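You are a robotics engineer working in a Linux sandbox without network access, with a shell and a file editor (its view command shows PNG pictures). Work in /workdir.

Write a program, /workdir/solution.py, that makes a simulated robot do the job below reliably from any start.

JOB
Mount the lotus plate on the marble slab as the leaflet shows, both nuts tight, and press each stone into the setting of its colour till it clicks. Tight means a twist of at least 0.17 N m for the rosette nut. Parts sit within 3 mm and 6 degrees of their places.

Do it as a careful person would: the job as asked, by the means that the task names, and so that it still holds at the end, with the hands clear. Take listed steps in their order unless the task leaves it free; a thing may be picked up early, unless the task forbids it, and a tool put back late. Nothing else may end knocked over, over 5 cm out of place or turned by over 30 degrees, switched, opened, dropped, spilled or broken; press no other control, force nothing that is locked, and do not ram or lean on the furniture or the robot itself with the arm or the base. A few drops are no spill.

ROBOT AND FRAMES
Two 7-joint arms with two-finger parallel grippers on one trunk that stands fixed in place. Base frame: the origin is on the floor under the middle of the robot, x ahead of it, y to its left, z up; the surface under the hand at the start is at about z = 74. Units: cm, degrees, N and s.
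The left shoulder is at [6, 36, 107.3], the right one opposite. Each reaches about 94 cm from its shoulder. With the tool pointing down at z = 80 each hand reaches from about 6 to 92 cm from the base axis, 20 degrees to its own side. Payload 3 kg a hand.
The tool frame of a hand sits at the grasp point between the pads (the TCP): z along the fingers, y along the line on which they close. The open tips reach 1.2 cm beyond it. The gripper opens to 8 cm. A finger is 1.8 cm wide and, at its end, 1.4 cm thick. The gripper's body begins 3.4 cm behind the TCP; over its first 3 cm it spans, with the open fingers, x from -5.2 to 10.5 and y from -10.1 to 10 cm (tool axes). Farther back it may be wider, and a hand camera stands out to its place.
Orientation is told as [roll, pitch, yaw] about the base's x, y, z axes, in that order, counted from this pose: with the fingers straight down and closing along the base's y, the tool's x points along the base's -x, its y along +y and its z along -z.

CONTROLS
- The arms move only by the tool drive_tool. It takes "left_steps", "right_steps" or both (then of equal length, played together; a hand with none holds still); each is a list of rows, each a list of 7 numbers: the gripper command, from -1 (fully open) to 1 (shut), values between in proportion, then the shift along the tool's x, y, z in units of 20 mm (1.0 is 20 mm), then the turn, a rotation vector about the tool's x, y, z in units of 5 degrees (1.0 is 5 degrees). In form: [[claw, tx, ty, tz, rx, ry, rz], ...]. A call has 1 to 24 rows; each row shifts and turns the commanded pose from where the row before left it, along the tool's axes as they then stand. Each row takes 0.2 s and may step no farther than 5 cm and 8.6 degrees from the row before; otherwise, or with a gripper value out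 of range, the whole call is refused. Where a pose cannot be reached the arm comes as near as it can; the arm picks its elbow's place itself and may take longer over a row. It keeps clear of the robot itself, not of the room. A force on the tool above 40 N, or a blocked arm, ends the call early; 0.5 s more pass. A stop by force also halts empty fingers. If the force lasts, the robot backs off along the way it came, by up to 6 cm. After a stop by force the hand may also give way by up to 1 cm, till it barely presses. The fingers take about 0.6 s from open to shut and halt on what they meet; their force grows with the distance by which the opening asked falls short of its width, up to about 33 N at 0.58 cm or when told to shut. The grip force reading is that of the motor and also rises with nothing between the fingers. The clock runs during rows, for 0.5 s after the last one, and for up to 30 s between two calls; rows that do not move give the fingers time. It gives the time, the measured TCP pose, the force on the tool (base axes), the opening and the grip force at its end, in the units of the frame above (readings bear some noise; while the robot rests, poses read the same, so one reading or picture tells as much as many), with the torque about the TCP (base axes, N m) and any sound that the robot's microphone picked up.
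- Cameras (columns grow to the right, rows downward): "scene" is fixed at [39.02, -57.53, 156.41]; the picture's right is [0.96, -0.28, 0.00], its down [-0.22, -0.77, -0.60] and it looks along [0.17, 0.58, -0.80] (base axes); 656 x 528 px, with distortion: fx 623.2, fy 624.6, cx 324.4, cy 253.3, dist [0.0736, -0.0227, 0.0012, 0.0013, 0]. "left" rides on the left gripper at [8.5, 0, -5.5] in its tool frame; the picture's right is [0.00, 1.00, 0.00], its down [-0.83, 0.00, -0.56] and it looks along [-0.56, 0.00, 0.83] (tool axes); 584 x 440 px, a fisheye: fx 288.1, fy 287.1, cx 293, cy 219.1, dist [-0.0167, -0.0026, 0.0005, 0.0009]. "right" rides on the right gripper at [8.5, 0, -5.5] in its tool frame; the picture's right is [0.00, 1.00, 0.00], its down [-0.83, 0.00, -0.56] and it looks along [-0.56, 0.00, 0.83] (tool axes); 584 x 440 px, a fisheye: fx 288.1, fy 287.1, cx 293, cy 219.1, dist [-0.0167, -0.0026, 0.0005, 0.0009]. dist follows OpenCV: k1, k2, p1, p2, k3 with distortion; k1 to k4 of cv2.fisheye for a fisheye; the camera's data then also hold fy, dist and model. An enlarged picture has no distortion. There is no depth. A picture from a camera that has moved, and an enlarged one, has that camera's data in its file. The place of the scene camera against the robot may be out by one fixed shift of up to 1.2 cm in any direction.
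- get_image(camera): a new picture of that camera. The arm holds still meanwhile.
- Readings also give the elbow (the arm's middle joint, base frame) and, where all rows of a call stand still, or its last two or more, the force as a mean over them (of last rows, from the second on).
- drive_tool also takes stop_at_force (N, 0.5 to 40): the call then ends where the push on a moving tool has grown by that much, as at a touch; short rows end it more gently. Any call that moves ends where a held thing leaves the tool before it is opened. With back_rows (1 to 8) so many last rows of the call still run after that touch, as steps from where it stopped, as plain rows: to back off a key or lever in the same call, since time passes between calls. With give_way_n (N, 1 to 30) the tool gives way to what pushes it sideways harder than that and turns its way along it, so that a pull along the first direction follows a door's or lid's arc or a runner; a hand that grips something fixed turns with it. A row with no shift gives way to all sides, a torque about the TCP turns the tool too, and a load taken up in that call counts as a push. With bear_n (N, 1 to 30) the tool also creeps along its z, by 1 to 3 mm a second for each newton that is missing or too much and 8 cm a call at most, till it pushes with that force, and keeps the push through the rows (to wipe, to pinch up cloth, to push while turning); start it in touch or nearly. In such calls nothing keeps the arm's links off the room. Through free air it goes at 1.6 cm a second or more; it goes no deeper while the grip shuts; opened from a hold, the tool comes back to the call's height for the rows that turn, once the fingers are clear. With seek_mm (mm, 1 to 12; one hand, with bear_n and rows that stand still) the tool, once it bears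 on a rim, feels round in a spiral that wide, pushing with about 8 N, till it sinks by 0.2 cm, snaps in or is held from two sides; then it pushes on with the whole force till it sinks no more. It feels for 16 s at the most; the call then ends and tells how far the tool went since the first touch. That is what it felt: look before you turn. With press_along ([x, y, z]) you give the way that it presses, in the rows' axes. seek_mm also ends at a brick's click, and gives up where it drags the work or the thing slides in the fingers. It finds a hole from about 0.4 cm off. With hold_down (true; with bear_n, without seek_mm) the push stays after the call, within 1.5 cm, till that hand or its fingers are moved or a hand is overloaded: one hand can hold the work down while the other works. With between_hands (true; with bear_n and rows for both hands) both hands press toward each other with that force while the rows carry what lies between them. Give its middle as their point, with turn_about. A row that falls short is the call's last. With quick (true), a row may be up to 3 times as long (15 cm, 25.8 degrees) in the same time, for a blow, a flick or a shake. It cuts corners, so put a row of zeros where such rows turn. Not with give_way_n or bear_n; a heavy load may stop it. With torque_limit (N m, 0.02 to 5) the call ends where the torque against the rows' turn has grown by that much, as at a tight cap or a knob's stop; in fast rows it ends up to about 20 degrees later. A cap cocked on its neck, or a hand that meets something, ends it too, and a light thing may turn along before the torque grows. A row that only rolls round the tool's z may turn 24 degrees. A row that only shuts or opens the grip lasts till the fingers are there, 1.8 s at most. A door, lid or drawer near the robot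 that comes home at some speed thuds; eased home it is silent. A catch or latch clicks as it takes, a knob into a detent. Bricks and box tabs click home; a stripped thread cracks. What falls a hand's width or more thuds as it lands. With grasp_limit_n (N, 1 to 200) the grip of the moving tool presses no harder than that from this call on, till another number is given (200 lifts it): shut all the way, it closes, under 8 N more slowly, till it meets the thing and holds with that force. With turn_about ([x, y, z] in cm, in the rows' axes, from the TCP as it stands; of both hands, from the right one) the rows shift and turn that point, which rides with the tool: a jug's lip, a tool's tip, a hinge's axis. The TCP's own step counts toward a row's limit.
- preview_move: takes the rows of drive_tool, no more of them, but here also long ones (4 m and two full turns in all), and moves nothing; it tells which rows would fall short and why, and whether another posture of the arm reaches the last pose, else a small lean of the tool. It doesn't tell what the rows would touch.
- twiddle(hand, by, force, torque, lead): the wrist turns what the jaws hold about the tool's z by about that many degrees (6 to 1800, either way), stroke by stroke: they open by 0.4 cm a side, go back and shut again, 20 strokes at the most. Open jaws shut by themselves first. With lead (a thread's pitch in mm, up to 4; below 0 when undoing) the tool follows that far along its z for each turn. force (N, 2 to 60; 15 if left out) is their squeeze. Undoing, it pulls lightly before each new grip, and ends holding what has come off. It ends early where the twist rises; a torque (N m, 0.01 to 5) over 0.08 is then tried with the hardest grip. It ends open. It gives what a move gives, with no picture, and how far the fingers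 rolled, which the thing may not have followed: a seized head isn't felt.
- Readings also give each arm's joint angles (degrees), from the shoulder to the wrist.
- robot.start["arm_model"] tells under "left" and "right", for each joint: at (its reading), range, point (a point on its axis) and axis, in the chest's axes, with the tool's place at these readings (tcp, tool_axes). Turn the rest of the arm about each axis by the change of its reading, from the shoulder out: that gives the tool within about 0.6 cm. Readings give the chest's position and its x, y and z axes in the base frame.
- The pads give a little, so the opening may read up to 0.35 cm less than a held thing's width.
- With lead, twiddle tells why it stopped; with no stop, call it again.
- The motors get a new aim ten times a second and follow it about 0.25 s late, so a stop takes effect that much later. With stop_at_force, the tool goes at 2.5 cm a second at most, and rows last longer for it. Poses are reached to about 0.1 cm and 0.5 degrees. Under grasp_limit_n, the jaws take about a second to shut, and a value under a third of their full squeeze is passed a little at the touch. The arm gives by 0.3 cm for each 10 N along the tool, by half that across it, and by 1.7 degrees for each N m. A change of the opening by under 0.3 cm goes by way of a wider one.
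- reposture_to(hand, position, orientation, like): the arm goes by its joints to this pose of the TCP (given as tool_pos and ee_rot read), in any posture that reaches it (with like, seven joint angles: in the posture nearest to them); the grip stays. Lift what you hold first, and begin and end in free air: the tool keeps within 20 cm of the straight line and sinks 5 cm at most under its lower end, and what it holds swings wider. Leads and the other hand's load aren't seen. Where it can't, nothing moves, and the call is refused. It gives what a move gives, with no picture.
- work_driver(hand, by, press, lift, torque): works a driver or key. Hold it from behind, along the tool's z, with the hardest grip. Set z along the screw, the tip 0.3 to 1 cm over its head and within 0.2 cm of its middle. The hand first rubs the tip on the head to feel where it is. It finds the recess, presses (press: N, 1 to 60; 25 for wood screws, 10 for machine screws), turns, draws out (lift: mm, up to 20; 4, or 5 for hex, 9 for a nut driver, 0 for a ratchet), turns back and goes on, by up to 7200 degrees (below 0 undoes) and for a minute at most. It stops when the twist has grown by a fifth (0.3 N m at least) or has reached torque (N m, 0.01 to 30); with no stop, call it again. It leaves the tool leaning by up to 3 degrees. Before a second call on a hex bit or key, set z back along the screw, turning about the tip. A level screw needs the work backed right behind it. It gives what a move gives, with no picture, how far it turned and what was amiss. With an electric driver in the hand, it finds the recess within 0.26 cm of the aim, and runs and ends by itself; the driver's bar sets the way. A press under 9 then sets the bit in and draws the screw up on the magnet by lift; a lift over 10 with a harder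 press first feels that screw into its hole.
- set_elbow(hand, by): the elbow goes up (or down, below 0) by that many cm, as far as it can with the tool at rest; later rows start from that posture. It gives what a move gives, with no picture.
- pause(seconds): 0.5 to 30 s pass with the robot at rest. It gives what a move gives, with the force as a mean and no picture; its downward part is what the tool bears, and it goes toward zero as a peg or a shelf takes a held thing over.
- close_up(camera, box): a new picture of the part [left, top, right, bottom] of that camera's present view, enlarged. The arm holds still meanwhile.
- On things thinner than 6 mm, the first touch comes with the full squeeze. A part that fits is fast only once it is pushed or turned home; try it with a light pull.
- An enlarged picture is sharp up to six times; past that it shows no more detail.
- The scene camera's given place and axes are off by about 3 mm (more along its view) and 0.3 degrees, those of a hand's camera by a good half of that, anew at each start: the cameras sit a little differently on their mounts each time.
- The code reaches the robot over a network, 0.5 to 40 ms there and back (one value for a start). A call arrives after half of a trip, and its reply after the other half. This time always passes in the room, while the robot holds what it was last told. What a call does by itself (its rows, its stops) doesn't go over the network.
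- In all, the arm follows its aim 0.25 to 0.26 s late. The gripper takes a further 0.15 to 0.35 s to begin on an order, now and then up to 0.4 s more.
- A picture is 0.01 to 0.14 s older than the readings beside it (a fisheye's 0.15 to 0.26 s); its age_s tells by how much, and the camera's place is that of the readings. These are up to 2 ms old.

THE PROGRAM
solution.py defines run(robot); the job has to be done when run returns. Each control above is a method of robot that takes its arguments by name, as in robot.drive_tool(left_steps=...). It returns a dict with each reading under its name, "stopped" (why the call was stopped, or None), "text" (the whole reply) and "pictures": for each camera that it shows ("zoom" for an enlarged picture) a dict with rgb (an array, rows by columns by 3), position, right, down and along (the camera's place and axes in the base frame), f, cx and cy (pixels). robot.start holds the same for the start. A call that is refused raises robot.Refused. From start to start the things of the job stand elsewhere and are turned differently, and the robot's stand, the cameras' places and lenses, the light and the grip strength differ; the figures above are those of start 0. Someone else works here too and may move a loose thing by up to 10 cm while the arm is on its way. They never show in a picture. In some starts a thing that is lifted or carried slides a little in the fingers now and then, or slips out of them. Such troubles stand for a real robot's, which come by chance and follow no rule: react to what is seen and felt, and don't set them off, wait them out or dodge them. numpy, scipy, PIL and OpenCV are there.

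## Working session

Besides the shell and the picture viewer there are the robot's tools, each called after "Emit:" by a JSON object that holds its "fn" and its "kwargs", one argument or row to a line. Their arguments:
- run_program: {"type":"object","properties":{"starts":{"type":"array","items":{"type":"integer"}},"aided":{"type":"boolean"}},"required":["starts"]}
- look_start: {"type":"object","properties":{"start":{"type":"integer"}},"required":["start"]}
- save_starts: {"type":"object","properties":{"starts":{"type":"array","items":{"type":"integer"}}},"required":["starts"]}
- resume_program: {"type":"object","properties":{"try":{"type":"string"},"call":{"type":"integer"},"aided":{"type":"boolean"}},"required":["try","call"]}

Start 0 reads:
time: 0.0
left_tool_pos: [60.05, 16.99, 104.95]
left_ee_rot: [0.0, 0.0, 0.0]
left_ft_force: [-0.2, 0.6, -0.5]
left_moment: [-0.04, 0.03, 0.01]
left_finger_gap: 7.96
left_grasp_force: 0.1
left_joint angles: [14.8, 5.5, 4.7, 115.0, -0.5, 59.6, 19.8]
left_elbow: [16.61, 32.63, 138.06]
right_tool_pos: [47.73, -25.37, 105.94]
right_ee_rot: [0.0, 0.0, 0.0]
right_ft_force: [-1.1, -0.9, 0.2]
right_moment: [0.01, -0.01, -0.02]
right_finger_gap: 8.01
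right_grasp_force: 0.1
right_joint angles: [5.6, -19.7, 8.3, 141.2, 3.3, 58.3, 11.6]
right_elbow: [3.01, -35.11, 140.23]
chest position: [0.01, 0.01, 107.3]
chest axes: [[1.0, 0.0004, 0.0], [-0.0004, 1.0, 0.0], [0.0, 0.0, 1.0]]
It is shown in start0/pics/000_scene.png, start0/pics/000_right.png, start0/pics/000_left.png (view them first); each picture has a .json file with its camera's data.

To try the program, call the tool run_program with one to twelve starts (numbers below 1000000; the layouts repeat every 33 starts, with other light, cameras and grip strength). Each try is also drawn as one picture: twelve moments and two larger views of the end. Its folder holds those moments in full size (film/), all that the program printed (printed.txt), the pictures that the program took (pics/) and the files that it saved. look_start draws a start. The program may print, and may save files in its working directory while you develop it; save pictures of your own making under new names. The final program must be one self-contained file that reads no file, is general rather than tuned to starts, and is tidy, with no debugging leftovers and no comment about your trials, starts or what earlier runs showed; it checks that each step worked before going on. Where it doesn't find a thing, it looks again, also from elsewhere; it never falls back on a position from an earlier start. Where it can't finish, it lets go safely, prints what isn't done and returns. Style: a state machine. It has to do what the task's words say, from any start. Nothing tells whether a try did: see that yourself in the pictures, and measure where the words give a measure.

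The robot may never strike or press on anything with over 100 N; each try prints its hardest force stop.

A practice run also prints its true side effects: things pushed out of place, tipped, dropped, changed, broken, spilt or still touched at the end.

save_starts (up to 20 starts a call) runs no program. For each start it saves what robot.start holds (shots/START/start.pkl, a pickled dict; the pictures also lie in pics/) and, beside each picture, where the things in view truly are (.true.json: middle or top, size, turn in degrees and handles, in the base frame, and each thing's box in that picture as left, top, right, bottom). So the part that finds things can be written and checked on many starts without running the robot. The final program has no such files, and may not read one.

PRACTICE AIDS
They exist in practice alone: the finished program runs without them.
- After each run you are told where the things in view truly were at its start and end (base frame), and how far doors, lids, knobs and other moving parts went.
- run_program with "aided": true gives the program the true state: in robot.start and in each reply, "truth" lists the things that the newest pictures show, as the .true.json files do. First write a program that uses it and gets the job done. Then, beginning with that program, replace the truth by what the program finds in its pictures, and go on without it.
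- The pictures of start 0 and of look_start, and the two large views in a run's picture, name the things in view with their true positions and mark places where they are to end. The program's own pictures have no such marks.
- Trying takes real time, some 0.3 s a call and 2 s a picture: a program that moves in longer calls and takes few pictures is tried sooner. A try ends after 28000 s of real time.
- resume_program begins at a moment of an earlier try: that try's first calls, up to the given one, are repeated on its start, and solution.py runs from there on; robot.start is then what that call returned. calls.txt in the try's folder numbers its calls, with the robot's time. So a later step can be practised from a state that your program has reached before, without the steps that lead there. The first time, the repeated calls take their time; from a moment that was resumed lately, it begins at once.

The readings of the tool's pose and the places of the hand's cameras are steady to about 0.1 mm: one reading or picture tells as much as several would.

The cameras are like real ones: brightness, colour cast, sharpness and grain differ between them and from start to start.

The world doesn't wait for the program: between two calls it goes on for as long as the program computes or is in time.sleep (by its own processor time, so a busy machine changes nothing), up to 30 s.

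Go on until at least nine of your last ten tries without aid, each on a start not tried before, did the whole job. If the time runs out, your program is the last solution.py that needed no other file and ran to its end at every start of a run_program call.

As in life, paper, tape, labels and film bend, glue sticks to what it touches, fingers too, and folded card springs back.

```bash
cd /workdir; ls -laR . | head -60; nproc; free -g; python3 -c "import cv2,scipy,numpy,sys;print(cv2.__version__,scipy.__version__,numpy.__version__,sys.version)"
```

```text
.:
total 16
drwxr-xr-x  4 agent agent 4096 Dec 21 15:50 .
drwxr-xr-x 22 root  root  4096 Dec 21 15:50 ..
drwxr-xr-x  2 agent agent 4096 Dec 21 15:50 pics
drwxr-xr-x  3 agent agent 4096 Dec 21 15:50 start0

./pics:
total 8
drwxr-xr-x 2 agent agent 4096 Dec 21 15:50 .
drwxr-xr-x 4 agent agent 4096 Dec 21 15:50 ..

./start0:
total 12
drwxr-xr-x 3 agent agent 4096 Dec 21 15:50 .
drwxr-xr-x 4 agent agent 4096 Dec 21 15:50 ..
drwxr-xr-x 2 agent agent 4096 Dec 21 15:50 pics

./start0/pics:
total 1128
drwxr-xr-x 2 agent agent   4096 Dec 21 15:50 .
drwxr-xr-x 3 agent agent   4096 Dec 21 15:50 ..
-rw-r--r-- 1 agent agent    270 Jan  1  1970 000_left.json
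-rw-r--r-- 1 agent agent 355086 Jan  1  1970 000_left.png
-rw-r--r-- 1 agent agent    272 Jan  1  1970 000_right.json
-rw-r--r-- 1 agent agent 316273 Jan  1  1970 000_right.png
-rw-r--r-- 1 agent agent    272 Jan  1  1970 000_scene.json
-rw-r--r-- 1 agent agent 457783 Jan  1  1970 000_scene.png
2
               total        used        free      shared  buff/cache   available
Mem:               3           0           3           0           0           3
Swap:              0           0           0
4.12.0 1.16.1 2.3.5 3.13.15 (main, Aug  5 2026, 12:25:43) [GCC 15.3.0]
```

View /workdir/start0/pics/000_scene.png

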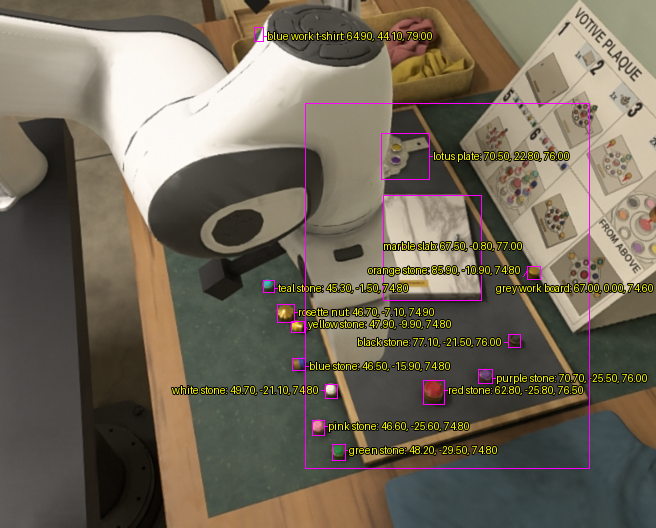

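View /workdir/start0/pics/000_right.png

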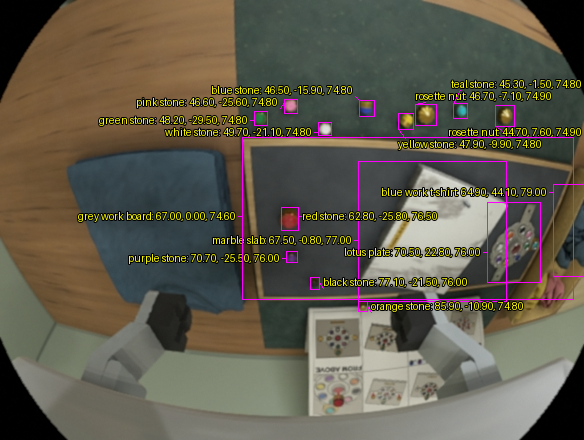

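View /workdir/start0/pics/000_left.png

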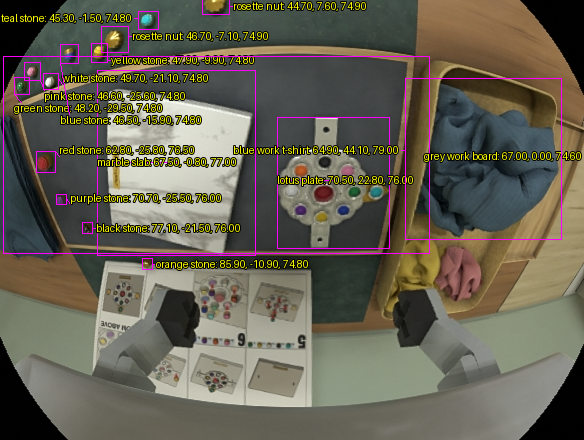

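Emit:
{"fn": "save_starts", "kwargs": {
  "starts": [0,1,2,3,4,5,6,7,8,9,10,11,12,13,14,15,16,17,18,19]
}}

```text
shots/0: start.pkl, pics/000_scene.true.json, pics/000_right.true.json, pics/000_left.true.json
shots/1: start.pkl, pics/000_scene.true.json, pics/000_right.true.json, pics/000_left.true.json
shots/2: start.pkl, pics/000_scene.true.json, pics/000_right.true.json, pics/000_left.true.json
shots/3: start.pkl, pics/000_scene.true.json, pics/000_right.true.json, pics/000_left.true.json
shots/4: start.pkl, pics/000_scene.true.json, pics/000_right.true.json, pics/000_left.true.json
shots/5: start.pkl, pics/000_scene.true.json, pics/000_right.true.json, pics/000_left.true.json
shots/6: start.pkl, pics/000_scene.true.json, pics/000_right.true.json, pics/000_left.true.json
shots/7: start.pkl, pics/000_scene.true.json, pics/000_right.true.json, pics/000_left.true.json
shots/8: start.pkl, pics/000_scene.true.json, pics/000_right.true.json, pics/000_left.true.json
shots/9: start.pkl, pics/000_scene.true.json, pics/000_right.true.json, pics/000_left.true.json
shots/10: start.pkl, pics/000_scene.true.json, pics/000_right.true.json, pics/000_left.true.json
shots/11: start.pkl, pics/000_scene.true.json, pics/000_right.true.json, pics/000_left.true.json
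shots/12: start.pkl, pics/000_scene.true.json, pics/000_right.true.json, pics/000_left.true.json
shots/13: start.pkl, pics/000_scene.true.json, pics/000_right.true.json, pics/000_left.true.json
shots/14: start.pkl, pics/000_scene.true.json, pics/000_right.true.json, pics/000_left.true.json
shots/15: start.pkl, pics/000_scene.true.json, pics/000_right.true.json, pics/000_left.true.json
shots/16: start.pkl, pics/000_scene.true.json, pics/000_right.true.json, pics/000_left.true.json
shots/17: start.pkl, pics/000_scene.true.json, pics/000_right.true.json, pics/000_left.true.json
shots/18: start.pkl, pics/000_scene.true.json, pics/000_right.true.json, pics/000_left.true.json
shots/19: start.pkl, pics/000_scene.true.json, pics/000_right.true.json, pics/000_left.true.json
```

```bash
cd /workdir; cat start0/pics/*.json; ls -R shots | head -40
```

```text
{"position": [51.53, 16.99, 110.42], "right": [-0.0004, 1.0, 0.001], "down": [0.8267, -0.0003, 0.5627], "along": [0.5627, 0.0011, -0.8267], "f": 288.1, "cx": 293.0, "cy": 219.1, "fy": 287.1, "dist": [-0.0167, -0.0026, 0.0005, 0.0009], "model": "fisheye", "age_s": 0.243}{"position": [39.16, -25.41, 111.47], "right": [-0.0004, 1.0, 0.0012], "down": [0.8267, -0.0004, 0.5627], "along": [0.5627, 0.0012, -0.8267], "f": 288.1, "cx": 293.0, "cy": 219.1, "fy": 287.1, "dist": [-0.0167, -0.0026, 0.0005, 0.0009], "model": "fisheye", "age_s": 0.247}{"position": [39.02, -57.53, 156.41], "right": [0.961, -0.2764, 0.0], "down": [-0.221, -0.7685, -0.6005], "along": [0.166, 0.5771, -0.7996], "f": 623.2, "cx": 324.4, "cy": 253.3, "fy": 624.6, "dist": [0.0736, -0.0227, 0.0012, 0.0013, 0], "model": "radial", "age_s": 0.034}shots:
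0
1
10
11
12
13
14
15
16
17
18
19
2
3
4
5
6
7
8
9

shots/0:
pics
start.pkl

shots/0/pics:
000_left.json
000_left.png
000_left.true.json
000_right.json
000_right.png
000_right.true.json
000_scene.json
000_scene.png
000_scene.true.json

shots/1:
pics
start.pkl
```

```bash
cd /workdir; cat shots/0/pics/000_left.true.json; echo; python3 -c "
import pickle
s=pickle.load(open('shots/0/start.pkl','rb'))
for k,v in s.items():
    if k=='pictures':
        for c,p in v.items(): print(c,{a:(b.shape if a=='rgb' else b) for a,b in p.items()})
    else: print(k,repr(v))
"
```

```text
{"time_s": 0.0, "things": [{"name": "marble slab", "centre": [67.5, -0.8, 77.0], "size": [22.5, 20.0, 3.7], "yaw": -16.0, "tilt": 0, "foot_top_z": [75.2, 78.9], "box": [97, 70, 255, 255]}, {"name": "lotus plate", "centre": [70.5, 22.8, 76.0], "size": [20.8, 16.1, 1.6], "yaw": 0.0, "tilt": 0, "foot_top_z": [75.2, 76.8], "box": [277, 117, 389, 248]}, {"name": "rosette nut", "centre": [44.7, 7.6, 74.9], "size": [2.5, 2.6, 1.8], "yaw": 53.0, "tilt": 0, "foot_top_z": [74.0, 75.8], "box": [202, -9, 229, 14]}, {"name": "rosette nut", "centre": [46.7, -7.1, 74.9], "size": [2.5, 2.6, 1.8], "yaw": -29.0, "tilt": 0, "foot_top_z": [74.0, 75.8], "box": [101, 26, 128, 52]}, {"name": "white stone", "centre": [49.7, -21.1, 74.8], "size": [1.6, 1.6, 1.7], "yaw": -170.0, "tilt": 0, "foot_top_z": [74.0, 75.7], "box": [43, 73, 58, 89]}, {"name": "purple stone", "centre": [70.7, -25.5, 76.0], "size": [1.6, 1.6, 1.7], "yaw": 105.0, "tilt": 0, "foot_top_z": [75.2, 76.9], "box": [56, 194, 66, 204]}, {"name": "orange stone", "centre": [85.9, -10.9, 74.8], "size": [1.6, 1.6, 1.7], "yaw": 82.0, "tilt": 180, "foot_top_z": [74.0, 75.7], "box": [142, 258, 152, 269]}, {"name": "teal stone", "centre": [45.3, -1.5, 74.8], "size": [1.6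, 1.6, 1.7], "yaw": 47.0, "tilt": 0, "foot_top_z": [74.0, 75.7], "box": [138, 11, 158, 29]}, {"name": "pink stone", "centre": [46.6, -25.6, 74.8], "size": [1.6, 1.6, 1.7], "yaw": 2.0, "tilt": 0, "foot_top_z": [74.0, 75.7], "box": [24, 62, 40, 80]}, {"name": "green stone", "centre": [48.2, -29.5, 74.8], "size": [1.6, 1.6, 1.7], "yaw": -45.0, "tilt": 0, "foot_top_z": [74.0, 75.7], "box": [14, 77, 29, 94]}, {"name": "black stone", "centre": [77.1, -21.5, 76.0], "size": [1.6, 1.6, 1.7], "yaw": -8.0, "tilt": 0, "foot_top_z": [75.2, 76.9], "box": [82, 222, 92, 233]}, {"name": "red stone", "centre": [62.8, -25.8, 76.5], "size": [2.6, 2.6, 2.7], "yaw": 0.0, "tilt": 0, "foot_top_z": [75.2, 77.9], "box": [36, 151, 55, 172]}, {"name": "blue stone", "centre": [46.5, -15.9, 74.8], "size": [1.6, 1.6, 1.7], "yaw": 90.0, "tilt": 90, "foot_top_z": [73.8, 75.7], "box": [60, 44, 78, 63]}, {"name": "yellow stone", "centre": [47.9, -9.9, 74.8], "size": [1.6, 1.6, 1.7], "yaw": 59.0, "tilt": 90, "foot_top_z": [73.9, 75.7], "box": [91, 43, 107, 62]}, {"name": "grey work board", "centre": [67.0, 0.0, 74.6], "size": [64.0, 32.0, 1.2], "yaw": -90.0, "tilt": 0, "foot_top_z": [74.0, 75.2], "box": [3, 56, 429, 253]}, {"name": "blue work t-shirt", "centre": [64.9, 44.1, 79.0], "corners": [[54.6, 34.6, 75.9], [74.4, 36.0, 74.9], [76.7, 48.7, 75.3], [56.2, 52.7, 81.1]], "top_z": 88.5, "box": [405, 78, 561, 239]}]}
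stopped None
text 'time: 0.0\nleft_tool_pos: [60.05, 16.99, 104.95]\nleft_ee_rot: [0.0, 0.0, 0.0]\nleft_ft_force: [-0.2, 0.6, -0.5]\nleft_moment: [-0.04, 0.03, 0.01]\nleft_finger_gap: 7.96\nleft_grasp_force: 0.1\nleft_joint angles: [14.8, 5.5, 4.7, 115.0, -0.5, 59.6, 19.8]\nleft_elbow: [16.61, 32.63, 138.06]\nright_tool_pos: [47.73, -25.37, 105.94]\nright_ee_rot: [0.0, 0.0, 0.0]\nright_ft_force: [-1.1, -0.9, 0.2]\nright_moment: [0.01, -0.01, -0.02]\nright_finger_gap: 8.01\nright_grasp_force: 0.1\nright_joint angles: [5.6, -19.7, 8.3, 141.2, 3.3, 58.3, 11.6]\nright_elbow: [3.01, -35.11, 140.23]\nchest position: [0.01, 0.01, 107.3]\nchest axes: [[1.0, 0.0004, 0.0], [-0.0004, 1.0, 0.0], [0.0, 0.0, 1.0]]'
time 0.0
left_tool_pos [60.05, 16.99, 104.95]
left_ee_rot [0.0, 0.0, 0.0]
left_ft_force [-0.2, 0.6, -0.5]
left_moment [-0.04, 0.03, 0.01]
left_finger_gap 7.96
left_grasp_force 0.1
left_joint angles [14.8, 5.5, 4.7, 115.0, -0.5, 59.6, 19.8]
left_elbow [16.61, 32.63, 138.06]
right_tool_pos [47.73, -25.37, 105.94]
right_ee_rot [0.0, 0.0, 0.0]
right_ft_force [-1.1, -0.9, 0.2]
right_moment [0.01, -0.01, -0.02]
right_finger_gap 8.01
right_grasp_force 0.1
right_joint angles [5.6, -19.7, 8.3, 141.2, 3.3, 58.3, 11.6]
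right_elbow [3.01, -35.11, 140.23]
chest position [0.01, 0.01, 107.3]
chest axes [[1.0, 0.0004, 0.0], [-0.0004, 1.0, 0.0], [0.0, 0.0, 1.0]]
scene {'position': array([ 39.02, -57.53, 156.41]), 'right': array([ 0.961 , -0.2764,  0.    ]), 'down': array([-0.221 , -0.7685, -0.6005]), 'along': array([ 0.166 ,  0.5771, -0.7996]), 'f': 623.2, 'cx': 324.4, 'cy': 253.3, 'fy': 624.6, 'dist': array([ 0.0736, -0.0227,  0.0012,  0.0013,  0.    ]), 'model': 'radial', 'age_s': 0.034, 'rgb': (528, 656, 3)}
right {'position': array([ 39.16, -25.41, 111.47]), 'right': array([-4.0e-04,  1.0e+00,  1.2e-03]), 'down': array([ 8.267e-01, -4.000e-04,  5.627e-01]), 'along': array([ 0.5627,  0.0012, -0.8267]), 'f': 288.1, 'cx': 293.0, 'cy': 219.1, 'fy': 287.1, 'dist': array([-0.0167, -0.0026,  0.0005,  0.0009]), 'model': 'fisheye', 'age_s': 0.247, 'rgb': (440, 584, 3)}
left {'position': array([ 51.53,  16.99, 110.42]), 'right': array([-4.e-04,  1.e+00,  1.e-03]), 'down': array([ 8.267e-01, -3.000e-04,  5.627e-01]), 'along': array([ 0.5627,  0.0011, -0.8267]), 'f': 288.1, 'cx': 293.0, 'cy': 219.1, 'fy': 287.1, 'dist': array([-0.0167, -0.0026,  0.0005,  0.0009]), 'model': 'fisheye', 'age_s': 0.243, 'rgb': (440, 584, 3)}
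arm_model {'left': {'at': [14.79, 5.46, 4.71, 114.97, -0.52, 59.6, 19.76], 'range': [[-164.0, 164.0], [-99.0, 99.0], [-164.0, 164.0], [6.0, 174.0], [-164.0, 164.0], [-33.0, 179.0], [-209.0, 119.0]], 'point': [[6.0, 36.0, 0.0], [6.0, 36.0, 0.0], [8.9, 35.23, 31.46], [16.65, 32.49, 30.68], [51.77, 19.96, 18.35], [51.77, 19.96, 18.35], [60.06, 16.99, 7.65]], 'axis': [[0.0, 0.0, -1.0], [0.2552, 0.9669, 0.0], [-0.0919, 0.0243, -0.9955], [0.3334, 0.9427, -0.0078], [-0.8118, 0.2913, 0.5061], [0.3378, 0.9412, 0.0], [0.0001, 0.0, 1.0]], 'slides': [False, False, False, False, False, False, False], 'tcp': [60.05, 16.99, -2.35], 'tool_axes': [[-1.0, -0.0003, 0.0001], [-0.0003, 1.0, 0.0], [-0.0001, 0.0, -1.0]]}, 'right': {'at': [5.59, -19.67, 8.26, 141.18, 3.25, 58.34, 11.63], 'range': [[-164.0, 164.0], [-99.0, 99.0], [-164.0, 164.0], [6.0, 174.0], [-164.0, 164.0], [-33.0, 179.0], [-209.0, 119.0]], 'point': [[6.0, -36.0, 0.0], [6.0, -36.0, 0.0], [-4.58, -37.04, 29.76], [2.95, -35.11, 32.5], [39.1, -27.17, 19.36], [39.1, -27.17, 19.36], [47.72, -25.39, 8.66]], 'axis': [[0.0, 0.0, 1.0], [-0.0973, 0.9953, 0.0], [-0.3349, -0.0328, 0.9417], [-0.2309, 0.9718, -0.0483], [0.8336, 0.172, -0.525], [-0.2021, 0.9794, 0.0], [-0.0001, 0.0, -1.0]], 'slides': [False, False, False, False, False, False, False], 'tcp': [47.72, -25.39, -1.34], 'tool_axes': [[-1.0, -0.0005, 0.0001], [-0.0005, 1.0, 0.0], [-0.0001, 0.0, -1.0]]}}
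```

Emit:
{"fn": "save_starts", "kwargs": {
  "starts": [20,21,22,23,24,25,26,27,28,29,30,31,32]
}}

```text
shots/20: start.pkl, pics/000_scene.true.json, pics/000_right.true.json, pics/000_left.true.json
shots/21: start.pkl, pics/000_scene.true.json, pics/000_right.true.json, pics/000_left.true.json
shots/22: start.pkl, pics/000_scene.true.json, pics/000_right.true.json, pics/000_left.true.json
shots/23: start.pkl, pics/000_scene.true.json, pics/000_right.true.json, pics/000_left.true.json
shots/24: start.pkl, pics/000_scene.true.json, pics/000_right.true.json, pics/000_left.true.json
shots/25: start.pkl, pics/000_scene.true.json, pics/000_right.true.json, pics/000_left.true.json
shots/26: start.pkl, pics/000_scene.true.json, pics/000_right.true.json, pics/000_left.true.json
shots/27: start.pkl, pics/000_scene.true.json, pics/000_right.true.json, pics/000_left.true.json
shots/28: start.pkl, pics/000_scene.true.json, pics/000_right.true.json, pics/000_left.true.json
shots/29: start.pkl, pics/000_scene.true.json, pics/000_right.true.json, pics/000_left.true.json
shots/30: start.pkl, pics/000_scene.true.json, pics/000_right.true.json, pics/000_left.true.json
shots/31: start.pkl, pics/000_scene.true.json, pics/000_right.true.json, pics/000_left.true.json
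shots/32: start.pkl, pics/000_scene.true.json, pics/000_right.true.json, pics/000_left.true.json
```

```bash
cd /workdir; mkdir -p dev view; cat > dev/mont.py <<'E'
import sys,cv2,numpy as np
def mont(files,cols,out,scale=1.0,labels=None):
    ims=[cv2.imread(f) if isinstance(f,str) else f for f in files]
    h=max(i.shape[0] for i in ims); w=max(i.shape[1] for i in ims)
    rows=(len(ims)+cols-1)//cols
    M=np.zeros((rows*h,cols*w,3),np.uint8)
    for k,i in enumerate(ims):
        r,c=divmod(k,cols); M[r*h:r*h+i.shape[0],c*w:c*w+i.shape[1]]=i
        if labels: cv2.putText(M,str(labels[k]),(c*w+4,r*h+20),0,0.7,(0,255,255),2)
    if scale!=1: M=cv2.resize(M,None,fx=scale,fy=scale,interpolation=cv2.INTER_AREA if scale<1 else cv2.INTER_CUBIC)
    cv2.imwrite(out,M)
if __name__=='__main__':
    mont(sys.argv[4:],int(sys.argv[2]),sys.argv[1],float(sys.argv[3]))
E
python3 dev/mont.py view/a.png 3 1 shots/{0,1,2,3,4,5}/pics/000_scene.png
python3 - <<'E'
import json,glob
for s in range(33):
    T={}
    for c in ['scene','left','right']:
        for t in json.load(open(f'shots/{s}/pics/000_{c}.true.json'))['things']:
            T[(t['name'],tuple(t['centre']))]=t
    print('---',s,len(T))
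    if s<6:
      for k,t in sorted(T.items()):
        print('  ',t['name'],t['centre'],t.get('size'),t.get('yaw'),t.get('tilt'))
E
```

```text
--- 0 16
   black stone [77.1, -21.5, 76.0] [1.6, 1.6, 1.7] -8.0 0
   blue stone [46.5, -15.9, 74.8] [1.6, 1.6, 1.7] 90.0 90
   blue work t-shirt [64.9, 44.1, 79.0] None None None
   green stone [48.2, -29.5, 74.8] [1.6, 1.6, 1.7] -45.0 0
   grey work board [67.0, 0.0, 74.6] [64.0, 32.0, 1.2] -90.0 0
   lotus plate [70.5, 22.8, 76.0] [20.8, 16.1, 1.6] 0.0 0
   marble slab [67.5, -0.8, 77.0] [22.5, 20.0, 3.7] -16.0 0
   orange stone [85.9, -10.9, 74.8] [1.6, 1.6, 1.7] 82.0 180
   pink stone [46.6, -25.6, 74.8] [1.6, 1.6, 1.7] 2.0 0
   purple stone [70.7, -25.5, 76.0] [1.6, 1.6, 1.7] 105.0 0
   red stone [62.8, -25.8, 76.5] [2.6, 2.6, 2.7] 0.0 0
   rosette nut [44.7, 7.6, 74.9] [2.5, 2.6, 1.8] 53.0 0
   rosette nut [46.7, -7.1, 74.9] [2.5, 2.6, 1.8] -29.0 0
   teal stone [45.3, -1.5, 74.8] [1.6, 1.6, 1.7] 47.0 0
   white stone [49.7, -21.1, 74.8] [1.6, 1.6, 1.7] -170.0 0
   yellow stone [47.9, -9.9, 74.8] [1.6, 1.6, 1.7] 59.0 90
--- 1 16
   black stone [73.5, 7.3, 76.0] [1.6, 1.6, 1.7] -76.0 0
   blue stone [77.3, -23.6, 76.0] [1.6, 1.6, 1.7] -167.0 0
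   folded blue t-shirt [69.6, -48.6, 76.9] [28.6, 37.2, 2.0] -89.0 0
   folded blue t-shirt [70.9, -48.3, 74.9] [28.6, 37.2, 2.0] -91.0 0
   green stone [76.7, -27.3, 76.0] [1.6, 1.6, 1.7] -142.0 0
   lotus plate [70.5, 22.8, 76.0] [20.8, 16.1, 1.6] 0.0 0
   marble slab [54.7, -1.0, 77.0] [22.5, 20.0, 3.7] -94.0 0
   orange stone [82.4, -20.2, 76.0] [1.6, 1.6, 1.7] 156.0 0
   pink stone [69.9, -3.6, 76.0] [1.6, 1.6, 1.7] -134.0 0
   purple stone [75.7, -6.0, 76.0] [1.6, 1.6, 1.7] -52.0 0
   red stone [59.0, -27.3, 76.5] [2.6, 2.6, 2.7] -46.0 0
   rosette nut [49.3, 17.0, 74.9] [2.5, 2.6, 1.8] -122.0 0
   rosette nut [72.6, -12.4, 76.1] [2.5, 2.6, 1.8] 42.0 0
   teal stone [45.0, -17.1, 74.8] [1.6, 1.6, 1.7] -122.0 0
   white stone [54.9, -26.6, 76.0] [1.6, 1.6, 1.7] -70.0 0
   yellow stone [69.6, -7.5, 76.0] [1.6, 1.6, 1.7] 146.0 0
--- 2 15
   black stone [61.7, 10.9, 76.0] [1.6, 1.6, 1.7] -131.0 0
   blue stone [58.3, -28.5, 74.8] [1.6, 1.6, 1.7] -111.0 0
   green stone [79.1, -27.8, 76.0] [1.6, 1.6, 1.7] 49.0 0
   grey work board [77.0, 0.0, 74.6] [64.0, 32.0, 1.2] -90.0 0
   lotus plate [80.5, 22.8, 76.0] [20.8, 16.1, 1.6] 0.0 0
   marble slab [65.7, -12.8, 77.0] [22.5, 20.0, 3.7] 4.0 0
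   orange stone [85.6, -28.5, 76.0] [1.6, 1.6, 1.7] 159.0 0
   pink stone [59.4, 1.2, 74.8] [1.6, 1.6, 1.7] 114.0 0
   purple stone [90.5, -16.6, 76.0] [1.6, 1.6, 1.7] -91.0 0
   red stone [84.2, -14.3, 76.5] [2.6, 2.6, 2.7] -169.0 0
   rosette nut [56.4, 14.2, 74.9] [2.5, 2.6, 1.8] 123.0 0
   rosette nut [56.7, 7.3, 74.9] [2.5, 2.6, 1.8] -99.0 0
   teal stone [70.7, -28.3, 76.0] [1.6, 1.6, 1.7] -152.0 0
   white stone [90.6, -24.0, 76.0] [1.6, 1.6, 1.7] 100.0 0
   yellow stone [91.9, -13.3, 76.0] [1.6, 1.6, 1.7] -72.0 0
--- 3 16
   black stone [82.6, -31.1, 76.0] [1.6, 1.6, 1.7] 15.0 0
   blue stone [80.4, -22.3, 76.0] [1.6, 1.6, 1.7] 100.0 0
   folded blue t-shirt [69.6, -53.6, 76.9] [28.6, 37.2, 2.0] -89.0 0
   folded blue t-shirt [70.9, -53.3, 74.9] [28.6, 37.2, 2.0] -91.0 0
   green stone [53.8, -27.4, 76.0] [1.6, 1.6, 1.7] 82.0 0
   lotus plate [70.5, 17.8, 76.0] [20.8, 16.1, 1.6] 0.0 0
   marble slab [66.0, -5.0, 77.0] [22.5, 20.0, 3.7] -90.0 0
   orange stone [81.7, -26.7, 76.0] [1.6, 1.6, 1.7] -154.0 0
   pink stone [84.0, -15.9, 74.8] [1.6, 1.6, 1.7] 81.0 0
   purple stone [52.8, -16.6, 76.0] [1.6, 1.6, 1.7] -135.0 0
   red stone [51.1, -22.0, 76.5] [2.6, 2.6, 2.7] 10.0 0
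   rosette nut [48.1, 15.7, 74.9] [2.5, 2.6, 1.8] -134.0 0
   rosette nut [82.0, 1.1, 76.1] [2.5, 2.6, 1.8] 34.0 0
   teal stone [69.9, -33.8, 76.0] [1.6, 1.6, 1.7] -49.0 0
   white stone [48.2, -12.7, 74.8] [1.6, 1.6, 1.7] 153.0 0
   yellow stone [81.5, 6.4, 76.0] [1.6, 1.6, 1.7] 13.0 0
--- 4 15
   black stone [49.5, -9.5, 74.8] [1.6, 1.6, 1.7] -121.0 0
   blue stone [79.4, -31.9, 76.0] [1.6, 1.6, 1.7] -142.0 0
   green stone [73.0, -33.8, 76.0] [1.6, 1.6, 1.7] -121.0 0
   grey work board [72.0, -5.0, 74.6] [64.0, 32.0, 1.2] -90.0 0
   lotus plate [75.5, 17.8, 76.0] [20.8, 16.1, 1.6] 0.0 0
   marble slab [71.0, -5.0, 77.0] [22.5, 20.0, 3.7] -90.0 0
   orange stone [87.3, -15.4, 76.0] [1.6, 1.6, 1.7] -92.0 0
   pink stone [51.3, -25.6, 74.8] [1.6, 1.6, 1.7] -92.0 90
   purple stone [62.9, -20.1, 76.0] [1.6, 1.6, 1.7] -11.0 0
   red stone [84.2, 0.8, 76.5] [2.6, 2.6, 2.7] 9.0 0
   rosette nut [54.7, -6.8, 75.4] [2.5, 2.6, 1.8] -127.0 35
   rosette nut [56.4, -13.1, 76.1] [2.5, 2.6, 1.8] -146.0 0
   teal stone [87.4, -21.1, 76.0] [1.6, 1.6, 1.7] 41.0 0
   white stone [54.0, -19.1, 74.8] [1.6, 1.6, 1.7] -46.0 0
   yellow stone [73.7, -22.6, 76.0] [1.6, 1.6, 1.7] 41.0 0
--- 5 16
   black stone [82.6, -27.7, 76.0] [1.6, 1.6, 1.7] 89.0 0
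   blue stone [53.5, -23.4, 74.8] [1.6, 1.6, 1.7] 82.0 0
   blue work t-shirt [69.9, 44.1, 79.0] None None None
   green stone [61.4, -24.4, 76.0] [1.6, 1.6, 1.7] 135.0 0
   grey work board [72.0, 0.0, 74.6] [64.0, 32.0, 1.2] -90.0 0
   lotus plate [75.5, 22.8, 76.0] [20.8, 16.1, 1.6] 0.0 0
   marble slab [71.0, 0.0, 77.0] [22.5, 20.0, 3.7] -90.0 0
   orange stone [57.4, -3.1, 76.0] [1.6, 1.6, 1.7] 117.0 0
   pink stone [80.1, -22.6, 76.0] [1.6, 1.6, 1.7] 29.0 0
   purple stone [57.5, -19.4, 76.0] [1.6, 1.6, 1.7] -65.0 0
   red stone [64.7, -15.6, 76.5] [2.6, 2.6, 2.7] -68.0 0
   rosette nut [52.4, -11.7, 74.9] [2.5, 2.6, 1.8] 175.0 151
   rosette nut [60.3, 28.0, 76.1] [2.5, 2.6, 1.8] -100.0 0
   teal stone [59.5, -15.8, 76.0] [1.6, 1.6, 1.7] 111.0 0
   white stone [53.3, -3.4, 74.8] [1.6, 1.6, 1.7] -148.0 0
   yellow stone [84.4, -14.4, 76.0] [1.6, 1.6, 1.7] -22.0 0
--- 6 16
--- 7 16
--- 8 14
--- 9 16
--- 10 16
--- 11 15
--- 12 16
--- 13 16
--- 14 16
--- 15 16
--- 16 16
--- 17 16
--- 18 16
--- 19 16
--- 20 16
--- 21 16
--- 22 16
--- 23 16
--- 24 16
--- 25 16
--- 26 16
--- 27 16
--- 28 16
--- 29 16
--- 30 16
--- 31 16
--- 32 16
```

View /workdir/view/a.png

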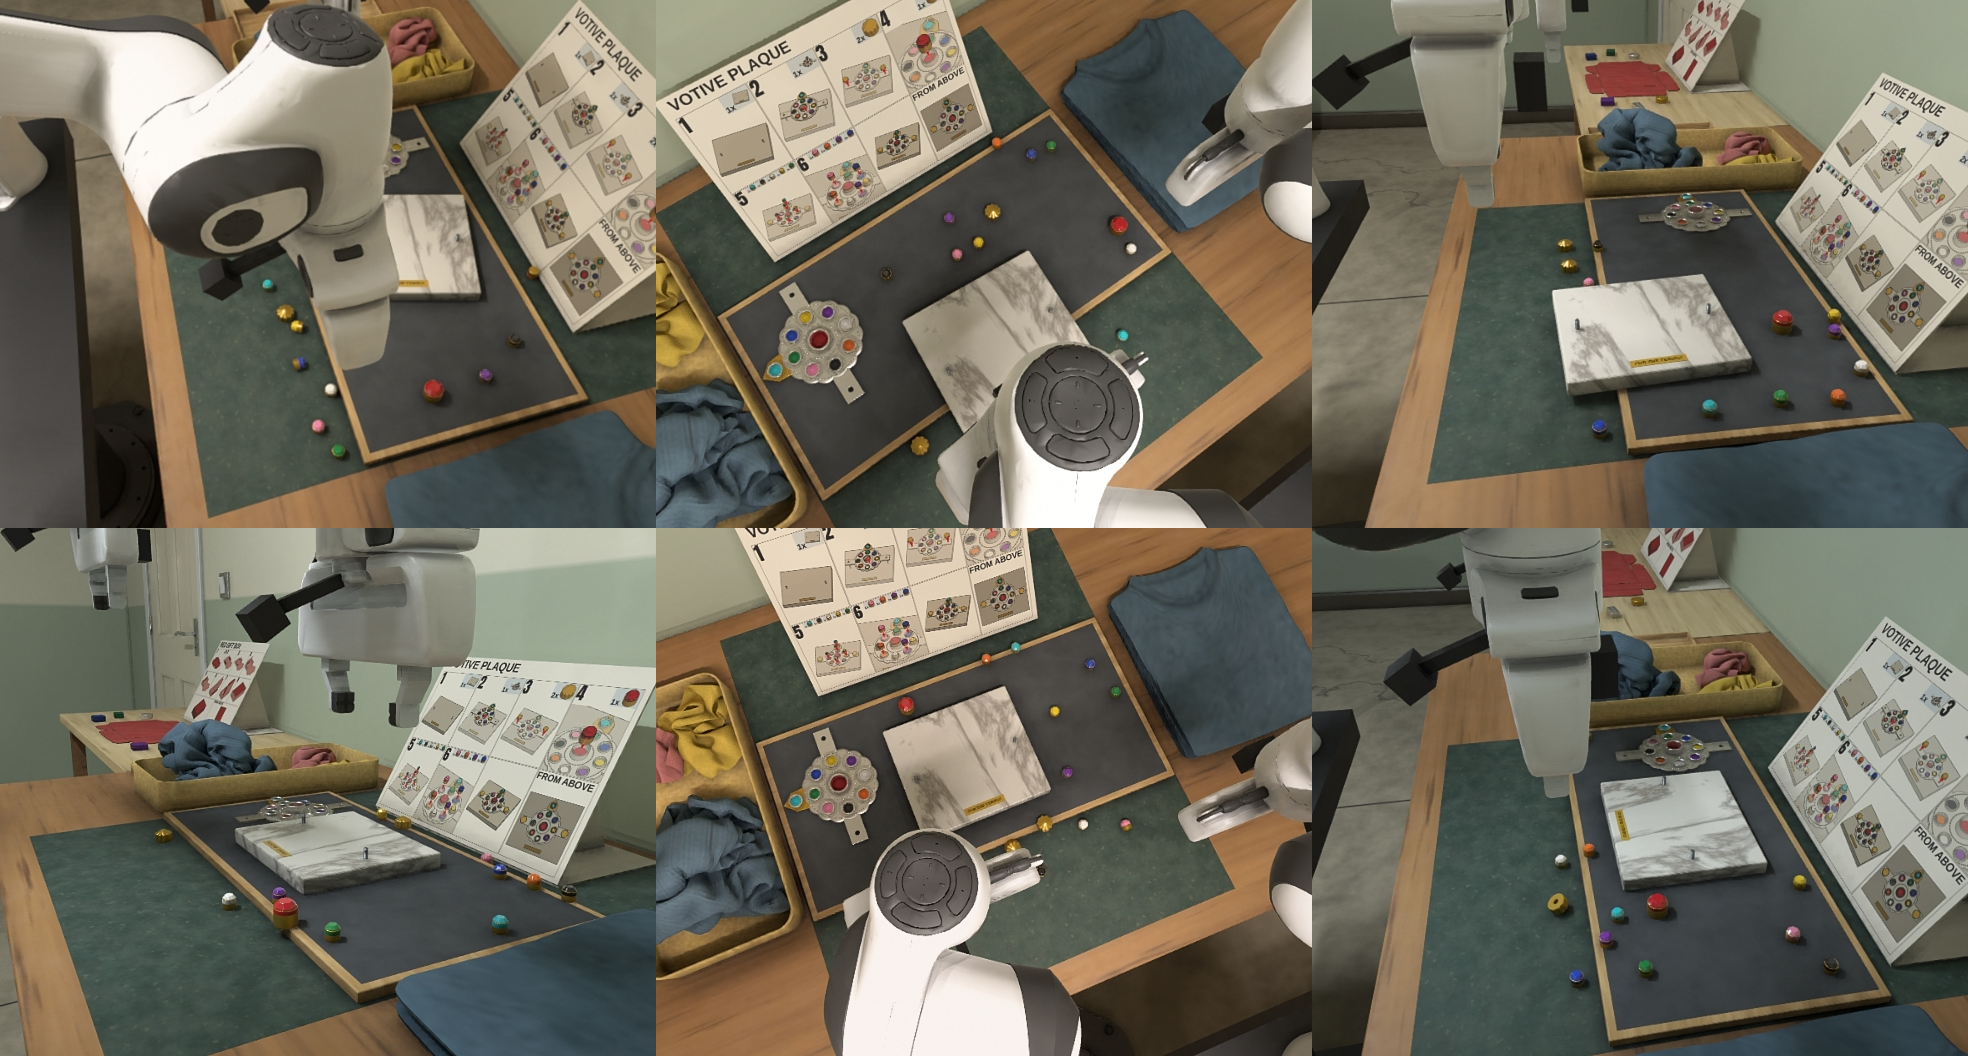

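```bash
cd /workdir; cat > dev/truth.py <<'E'
import json,pickle
def truth(s):
    T={}
    for c in ['scene','left','right']:
        for t in json.load(open(f'/workdir/shots/{s}/pics/000_{c}.true.json'))['things']:
            T[(t['name'],tuple(t['centre']))]=t
    return [T[k] for k in sorted(T)]
def start(s): return pickle.load(open(f'/workdir/shots/{s}/start.pkl','rb'))
E
cd dev; python3 - <<'E'
from truth import *
for s in range(33):
    T=truth(s); S=start(s)
    g=lambda n:[t for t in T if t['name']==n]
    sl=g('marble slab')[0]; pl=g('lotus plate')[0]; b=g('grey work board')
    print(s,'slab',sl['centre'],sl['yaw'],sl['tilt'],'plate',pl['centre'],pl['yaw'],pl['tilt'],'board',b[0]['centre'] if b else None, 'L',S['left_tool_pos'],S['left_ee_rot'],'R',S['right_tool_pos'],S['right_ee_rot'],S['chest position'])
    print('      n',sum('stone' in t['name'] or 'nut' in t['name'] for t in T),[(t['name'],t['centre'],t['tilt']) for t in T if t.get('tilt')])
import numpy as np
P=np.array([t['centre'] for s in range(33) for t in truth(s) if 'stone' in t['name'] or 'nut' in t['name']])
print(P.min(0),P.max(0))
print(set(t['name'] for s in range(33) for t in truth(s)))
E
```

```text
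0 slab [67.5, -0.8, 77.0] -16.0 0 plate [70.5, 22.8, 76.0] 0.0 0 board [67.0, 0.0, 74.6] L [60.05, 16.99, 104.95] [0.0, 0.0, 0.0] R [47.73, -25.37, 105.94] [0.0, 0.0, 0.0] [0.01, 0.01, 107.3]
      n 12 [('blue stone', [46.5, -15.9, 74.8], 90), ('orange stone', [85.9, -10.9, 74.8], 180), ('yellow stone', [47.9, -9.9, 74.8], 90)]
1 slab [54.7, -1.0, 77.0] -94.0 0 plate [70.5, 22.8, 76.0] 0.0 0 board None L [40.67, 5.72, 107.25] [0.0, 0.0, 0.0] R [52.45, -31.98, 102.21] [0.0, 0.0, 0.0] [-0.0, 0.0, 107.3]
      n 12 []
2 slab [65.7, -12.8, 77.0] 4.0 0 plate [80.5, 22.8, 76.0] 0.0 0 board [77.0, 0.0, 74.6] L [56.29, 13.54, 107.41] [0.0, 0.0, 0.0] R [49.76, -31.05, 107.24] [0.0, 0.0, 0.0] [0.01, -0.0, 107.29]
      n 12 []
3 slab [66.0, -5.0, 77.0] -90.0 0 plate [70.5, 17.8, 76.0] 0.0 0 board None L [40.63, 5.96, 108.91] [0.0, 0.0, 0.0] R [52.48, -35.99, 99.9] [0.0, 0.0, 0.0] [-0.0, -0.0, 107.29]
      n 12 []
4 slab [71.0, -5.0, 77.0] -90.0 0 plate [75.5, 17.8, 76.0] 0.0 0 board [72.0, -5.0, 74.6] L [48.2, 5.58, 103.98] [0.0, 0.0, 0.0] R [45.95, -30.95, 104.41] [0.0, 0.0, 0.0] [0.0, -0.01, 107.31]
      n 12 [('pink stone', [51.3, -25.6, 74.8], 90), ('rosette nut', [54.7, -6.8, 75.4], 35)]
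5 slab [71.0, 0.0, 77.0] -90.0 0 plate [75.5, 22.8, 76.0] 0.0 0 board [72.0, 0.0, 74.6] L [51.15, 23.53, 100.55] [0.0, 0.0, 0.0] R [52.8, -27.46, 109.41] [0.0, 0.0, 0.0] [0.0, 0.01, 107.3]
      n 12 [('rosette nut', [52.4, -11.7, 74.9], 151)]
6 slab [67.5, -3.8, 77.0] -7.0 0 plate [75.5, 17.8, 76.0] 0.0 0 board [72.0, -5.0, 74.6] L [68.09, 11.15, 103.92] [0.0, 0.0, 0.0] R [56.26, -37.18, 105.51] [0.0, 0.0, 0.0] [-0.01, -0.0, 107.28]
      n 12 [('black stone', [54.5, -24.5, 74.8], 90), ('pink stone', [89.8, -15.8, 74.9], 128)]
7 slab [56.7, -8.4, 77.0] 0.0 0 plate [70.5, 12.8, 76.0] 0.0 0 board None L [40.91, 3.57, 105.05] [0.0, 0.0, 0.0] R [53.33, -40.72, 108.32] [0.0, 0.0, 0.0] [-0.01, -0.02, 107.28]
      n 12 [('white stone', [84.9, -18.0, 74.8], 90)]
8 slab [76.0, 0.0, 77.0] -90.0 0 plate [80.5, 22.8, 76.0] 0.0 0 board None L [40.62, 5.91, 109.78] [0.0, 0.0, 0.0] R [50.88, -29.0, 106.12] [0.0, 0.0, 0.0] [0.02, 0.0, 107.31]
      n 12 [('rosette nut', [57.5, -10.6, 74.9], 151)]
9 slab [70.3, -6.3, 77.0] -13.0 0 plate [70.5, 17.8, 76.0] 0.0 0 board None L [51.26, 15.88, 107.28] [0.0, 0.0, 0.0] R [50.56, -39.39, 100.83] [0.0, 0.0, 0.0] [0.01, 0.0, 107.31]
      n 12 [('green stone', [46.3, -19.2, 74.8], 90)]
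10 slab [66.0, 0.0, 77.0] -90.0 0 plate [70.5, 22.8, 76.0] 0.0 0 board None L [53.27, 14.72, 106.6] [0.0, 0.0, 0.0] R [52.39, -31.13, 103.14] [0.0, 0.0, 0.0] [-0.01, -0.0, 107.3]
      n 12 [('teal stone', [84.3, 6.2, 74.8], 90)]
11 slab [71.0, 0.0, 77.0] -90.0 0 plate [75.5, 22.8, 76.0] 0.0 0 board [72.0, 0.0, 74.6] L [51.7, 9.43, 106.65] [0.0, 0.0, 0.0] R [49.92, -25.69, 108.8] [0.0, 0.0, 0.0] [-0.01, 0.02, 107.31]
      n 12 [('black stone', [52.5, -6.0, 74.8], 180)]
12 slab [66.0, 0.0, 77.0] -90.0 0 plate [70.5, 22.8, 76.0] 0.0 0 board [67.0, 0.0, 74.6] L [67.04, 14.93, 107.63] [0.0, 0.0, 0.0] R [56.67, -26.77, 110.07] [0.0, 0.0, 0.0] [-0.0, 0.0, 107.31]
      n 12 []
13 slab [64.8, 0.3, 77.0] -90.0 0 plate [70.5, 22.8, 76.0] 0.0 0 board [67.0, 0.0, 74.6] L [52.68, 16.85, 102.62] [0.0, 0.0, 0.0] R [55.62, -23.59, 103.61] [0.0, 0.0, 0.0] [0.01, 0.0, 107.3]
      n 12 []
14 slab [66.0, 0.0, 77.0] -90.0 0 plate [70.5, 22.8, 76.0] 0.0 0 board [67.0, 0.0, 74.6] L [51.21, 18.49, 99.98] [0.0, 0.0, 0.0] R [61.69, -25.59, 110.05] [0.0, 0.0, 0.1] [0.01, -0.01, 107.28]
      n 12 []
15 slab [71.0, -5.0, 77.0] -90.0 0 plate [78.6, 18.2, 76.0] 177.0 0 board [72.0, -5.0, 74.6] L [67.71, 17.32, 106.79] [0.0, 0.0, 0.0] R [54.54, -31.66, 109.89] [0.0, 0.0, 0.0] [-0.0, 0.01, 107.29]
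      n 12 [('rosette nut', [51.8, 10.6, 74.9], 152)]
16 slab [49.6, 2.0, 76.9] 1.0 5 plate [70.5, 22.8, 76.0] 0.0 0 board [67.0, 0.0, 74.6] L [48.14, 5.99, 102.25] [0.0, 0.0, 0.0] R [47.09, -33.98, 110.19] [0.0, 0.0, 0.0] [0.0, -0.01, 107.29]
      n 12 [('marble slab', [49.6, 2.0, 76.9], 5)]
17 slab [60.9, -0.6, 77.0] -80.0 0 plate [70.5, 22.8, 76.0] 0.0 0 board [67.0, 0.0, 74.6] L [66.92, 11.25, 102.74] [0.0, 0.0, 0.0] R [53.63, -31.08, 103.95] [0.0, 0.0, 0.0] [-0.01, -0.02, 107.29]
      n 12 [('rosette nut', [49.6, 18.7, 75.4], 33), ('teal stone', [84.5, -1.4, 74.8], 90)]
18 slab [66.0, 0.0, 77.0] -90.0 0 plate [70.5, 22.8, 76.0] 0.0 0 board None L [57.39, 22.04, 106.51] [0.0, 0.0, 0.0] R [57.32, -35.54, 108.38] [0.0, 0.0, 0.0] [-0.0, 0.01, 107.31]
      n 12 []
19 slab [68.5, -10.7, 77.0] -87.0 0 plate [70.5, 17.7, 76.0] 0.0 0 board [67.0, -5.0, 74.6] L [58.68, 20.44, 109.39] [0.0, 0.0, 0.0] R [51.57, -21.15, 105.44] [0.0, 0.0, 0.0] [-0.0, 0.01, 107.3]
      n 12 []
20 slab [73.2, -0.5, 77.0] -100.0 0 plate [70.5, 22.8, 76.0] 0.0 0 board [67.0, 0.0, 74.6] L [54.89, 13.01, 105.11] [0.0, 0.0, 0.0] R [50.52, -26.4, 109.63] [0.0, 0.0, 0.0] [0.01, 0.01, 107.3]
      n 12 []
21 slab [66.0, -5.0, 77.0] -90.0 0 plate [70.5, 17.8, 76.0] 0.0 0 board [67.0, -5.0, 74.6] L [67.0, 11.65, 102.78] [0.0, 0.0, 0.0] R [41.23, -32.75, 102.99] [0.0, 0.0, 0.0] [-0.0, 0.0, 107.3]
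      n 12 [('red stone', [49.3, -8.9, 75.3], 90)]
22 slab [66.0, 0.0, 77.0] -90.0 0 plate [70.5, 22.8, 76.0] 0.0 0 board None L [64.42, 18.86, 109.06] [0.0, 0.0, 0.0] R [56.58, -39.94, 108.46] [0.0, 0.0, 0.0] [0.01, -0.0, 107.29]
      n 12 []
23 slab [66.0, 0.0, 77.0] -90.0 0 plate [70.5, 22.8, 76.0] 0.0 0 board None L [66.05, 19.73, 106.7] [0.0, 0.0, 0.0] R [53.8, -32.94, 106.78] [0.0, 0.0, 0.0] [0.01, -0.01, 107.31]
      n 12 [('black stone', [46.6, 0.7, 74.8], 90)]
24 slab [66.0, 0.0, 77.0] -90.0 0 plate [70.5, 22.8, 76.0] 0.0 0 board [67.0, 0.0, 74.6] L [53.73, 17.92, 106.33] [0.0, 0.0, 0.0] R [46.97, -20.76, 109.64] [0.0, 0.0, 0.0] [-0.0, 0.0, 107.3]
      n 12 [('orange stone', [87.5, -24.7, 74.8], 90)]
25 slab [71.0, -5.0, 77.0] -90.0 0 plate [75.5, 17.8, 76.0] 0.0 0 board [72.0, -5.0, 74.6] L [59.98, 14.24, 103.15] [0.0, 0.0, 0.1] R [40.06, -35.85, 104.83] [0.0, 0.0, 0.0] [-0.0, -0.01, 107.32]
      n 12 [('pink stone', [89.4, -5.7, 74.8], 90)]
26 slab [68.1, -11.3, 77.0] 168.0 0 plate [70.5, 12.8, 76.0] 0.0 0 board [67.0, -10.0, 74.6] L [47.76, 8.45, 105.71] [0.0, 0.0, 0.1] R [46.19, -32.19, 108.4] [0.0, 0.0, 0.0] [0.0, -0.0, 107.29]
      n 12 []
27 slab [66.0, 0.0, 77.0] -90.0 0 plate [70.5, 22.8, 76.0] 0.0 0 board [67.0, 0.0, 74.6] L [66.94, 17.15, 107.52] [0.0, 0.0, 0.0] R [62.35, -25.1, 104.9] [0.0, 0.0, 0.0] [-0.0, 0.01, 107.3]
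      n 12 [('green stone', [85.5, -8.1, 74.9], 168), ('pink stone', [83.9, 5.4, 74.8], 90)]
28 slab [66.0, 0.0, 77.0] -90.0 0 plate [70.5, 22.8, 76.0] 0.0 0 board None L [51.78, 15.27, 106.26] [0.0, 0.0, 0.0] R [51.53, -39.88, 105.71] [0.0, 0.0, 0.0] [-0.0, 0.0, 107.29]
      n 12 []
29 slab [66.0, 0.0, 77.0] -90.0 0 plate [70.5, 22.8, 76.0] 0.0 0 board [67.0, 0.0, 74.6] L [47.98, 7.2, 100.11] [0.0, 0.0, 0.1] R [48.87, -34.5, 104.2] [0.0, 0.0, 0.0] [-0.01, 0.01, 107.29]
      n 12 [('rosette nut', [47.6, -8.6, 74.9], 151)]
30 slab [66.0, 0.0, 77.0] -90.0 0 plate [70.5, 22.8, 76.0] 0.0 0 board None L [54.43, 13.52, 109.33] [0.0, 0.0, 0.0] R [58.08, -28.98, 106.12] [0.0, 0.0, 0.0] [-0.01, 0.0, 107.29]
      n 12 []
31 slab [71.0, -5.0, 77.0] -90.0 0 plate [75.5, 17.8, 76.0] 0.0 0 board [72.0, -5.0, 74.6] L [59.54, 18.22, 105.98] [0.0, 0.0, 0.1] R [50.73, -29.43, 104.61] [0.0, 0.0, 0.0] [-0.0, -0.0, 107.31]
      n 12 [('teal stone', [89.5, -22.1, 74.8], 90)]
32 slab [66.0, 0.0, 77.0] -90.0 0 plate [70.5, 22.8, 76.0] 0.0 0 board None L [65.9, 23.14, 99.91] [0.0, 0.0, 0.0] R [48.5, -21.93, 99.4] [0.0, 0.0, 0.0] [-0.0, -0.0, 107.31]
      n 12 [('rosette nut', [50.0, -1.5, 75.5], 47)]
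[ 44.6 -38.8  74.8] [92.6 28.  76.5]
{'folded blue t-shirt', 'red stone', 'marble slab', 'white stone', 'rosette nut', 'pink stone', 'blue work t-shirt', 'orange stone', 'purple stone', 'green stone', 'plaque leaflet', 'washing basket', 'grey work board', 'lotus plate', 'yellow stone', 'blue stone', 'teal stone', 'black stone'}
```

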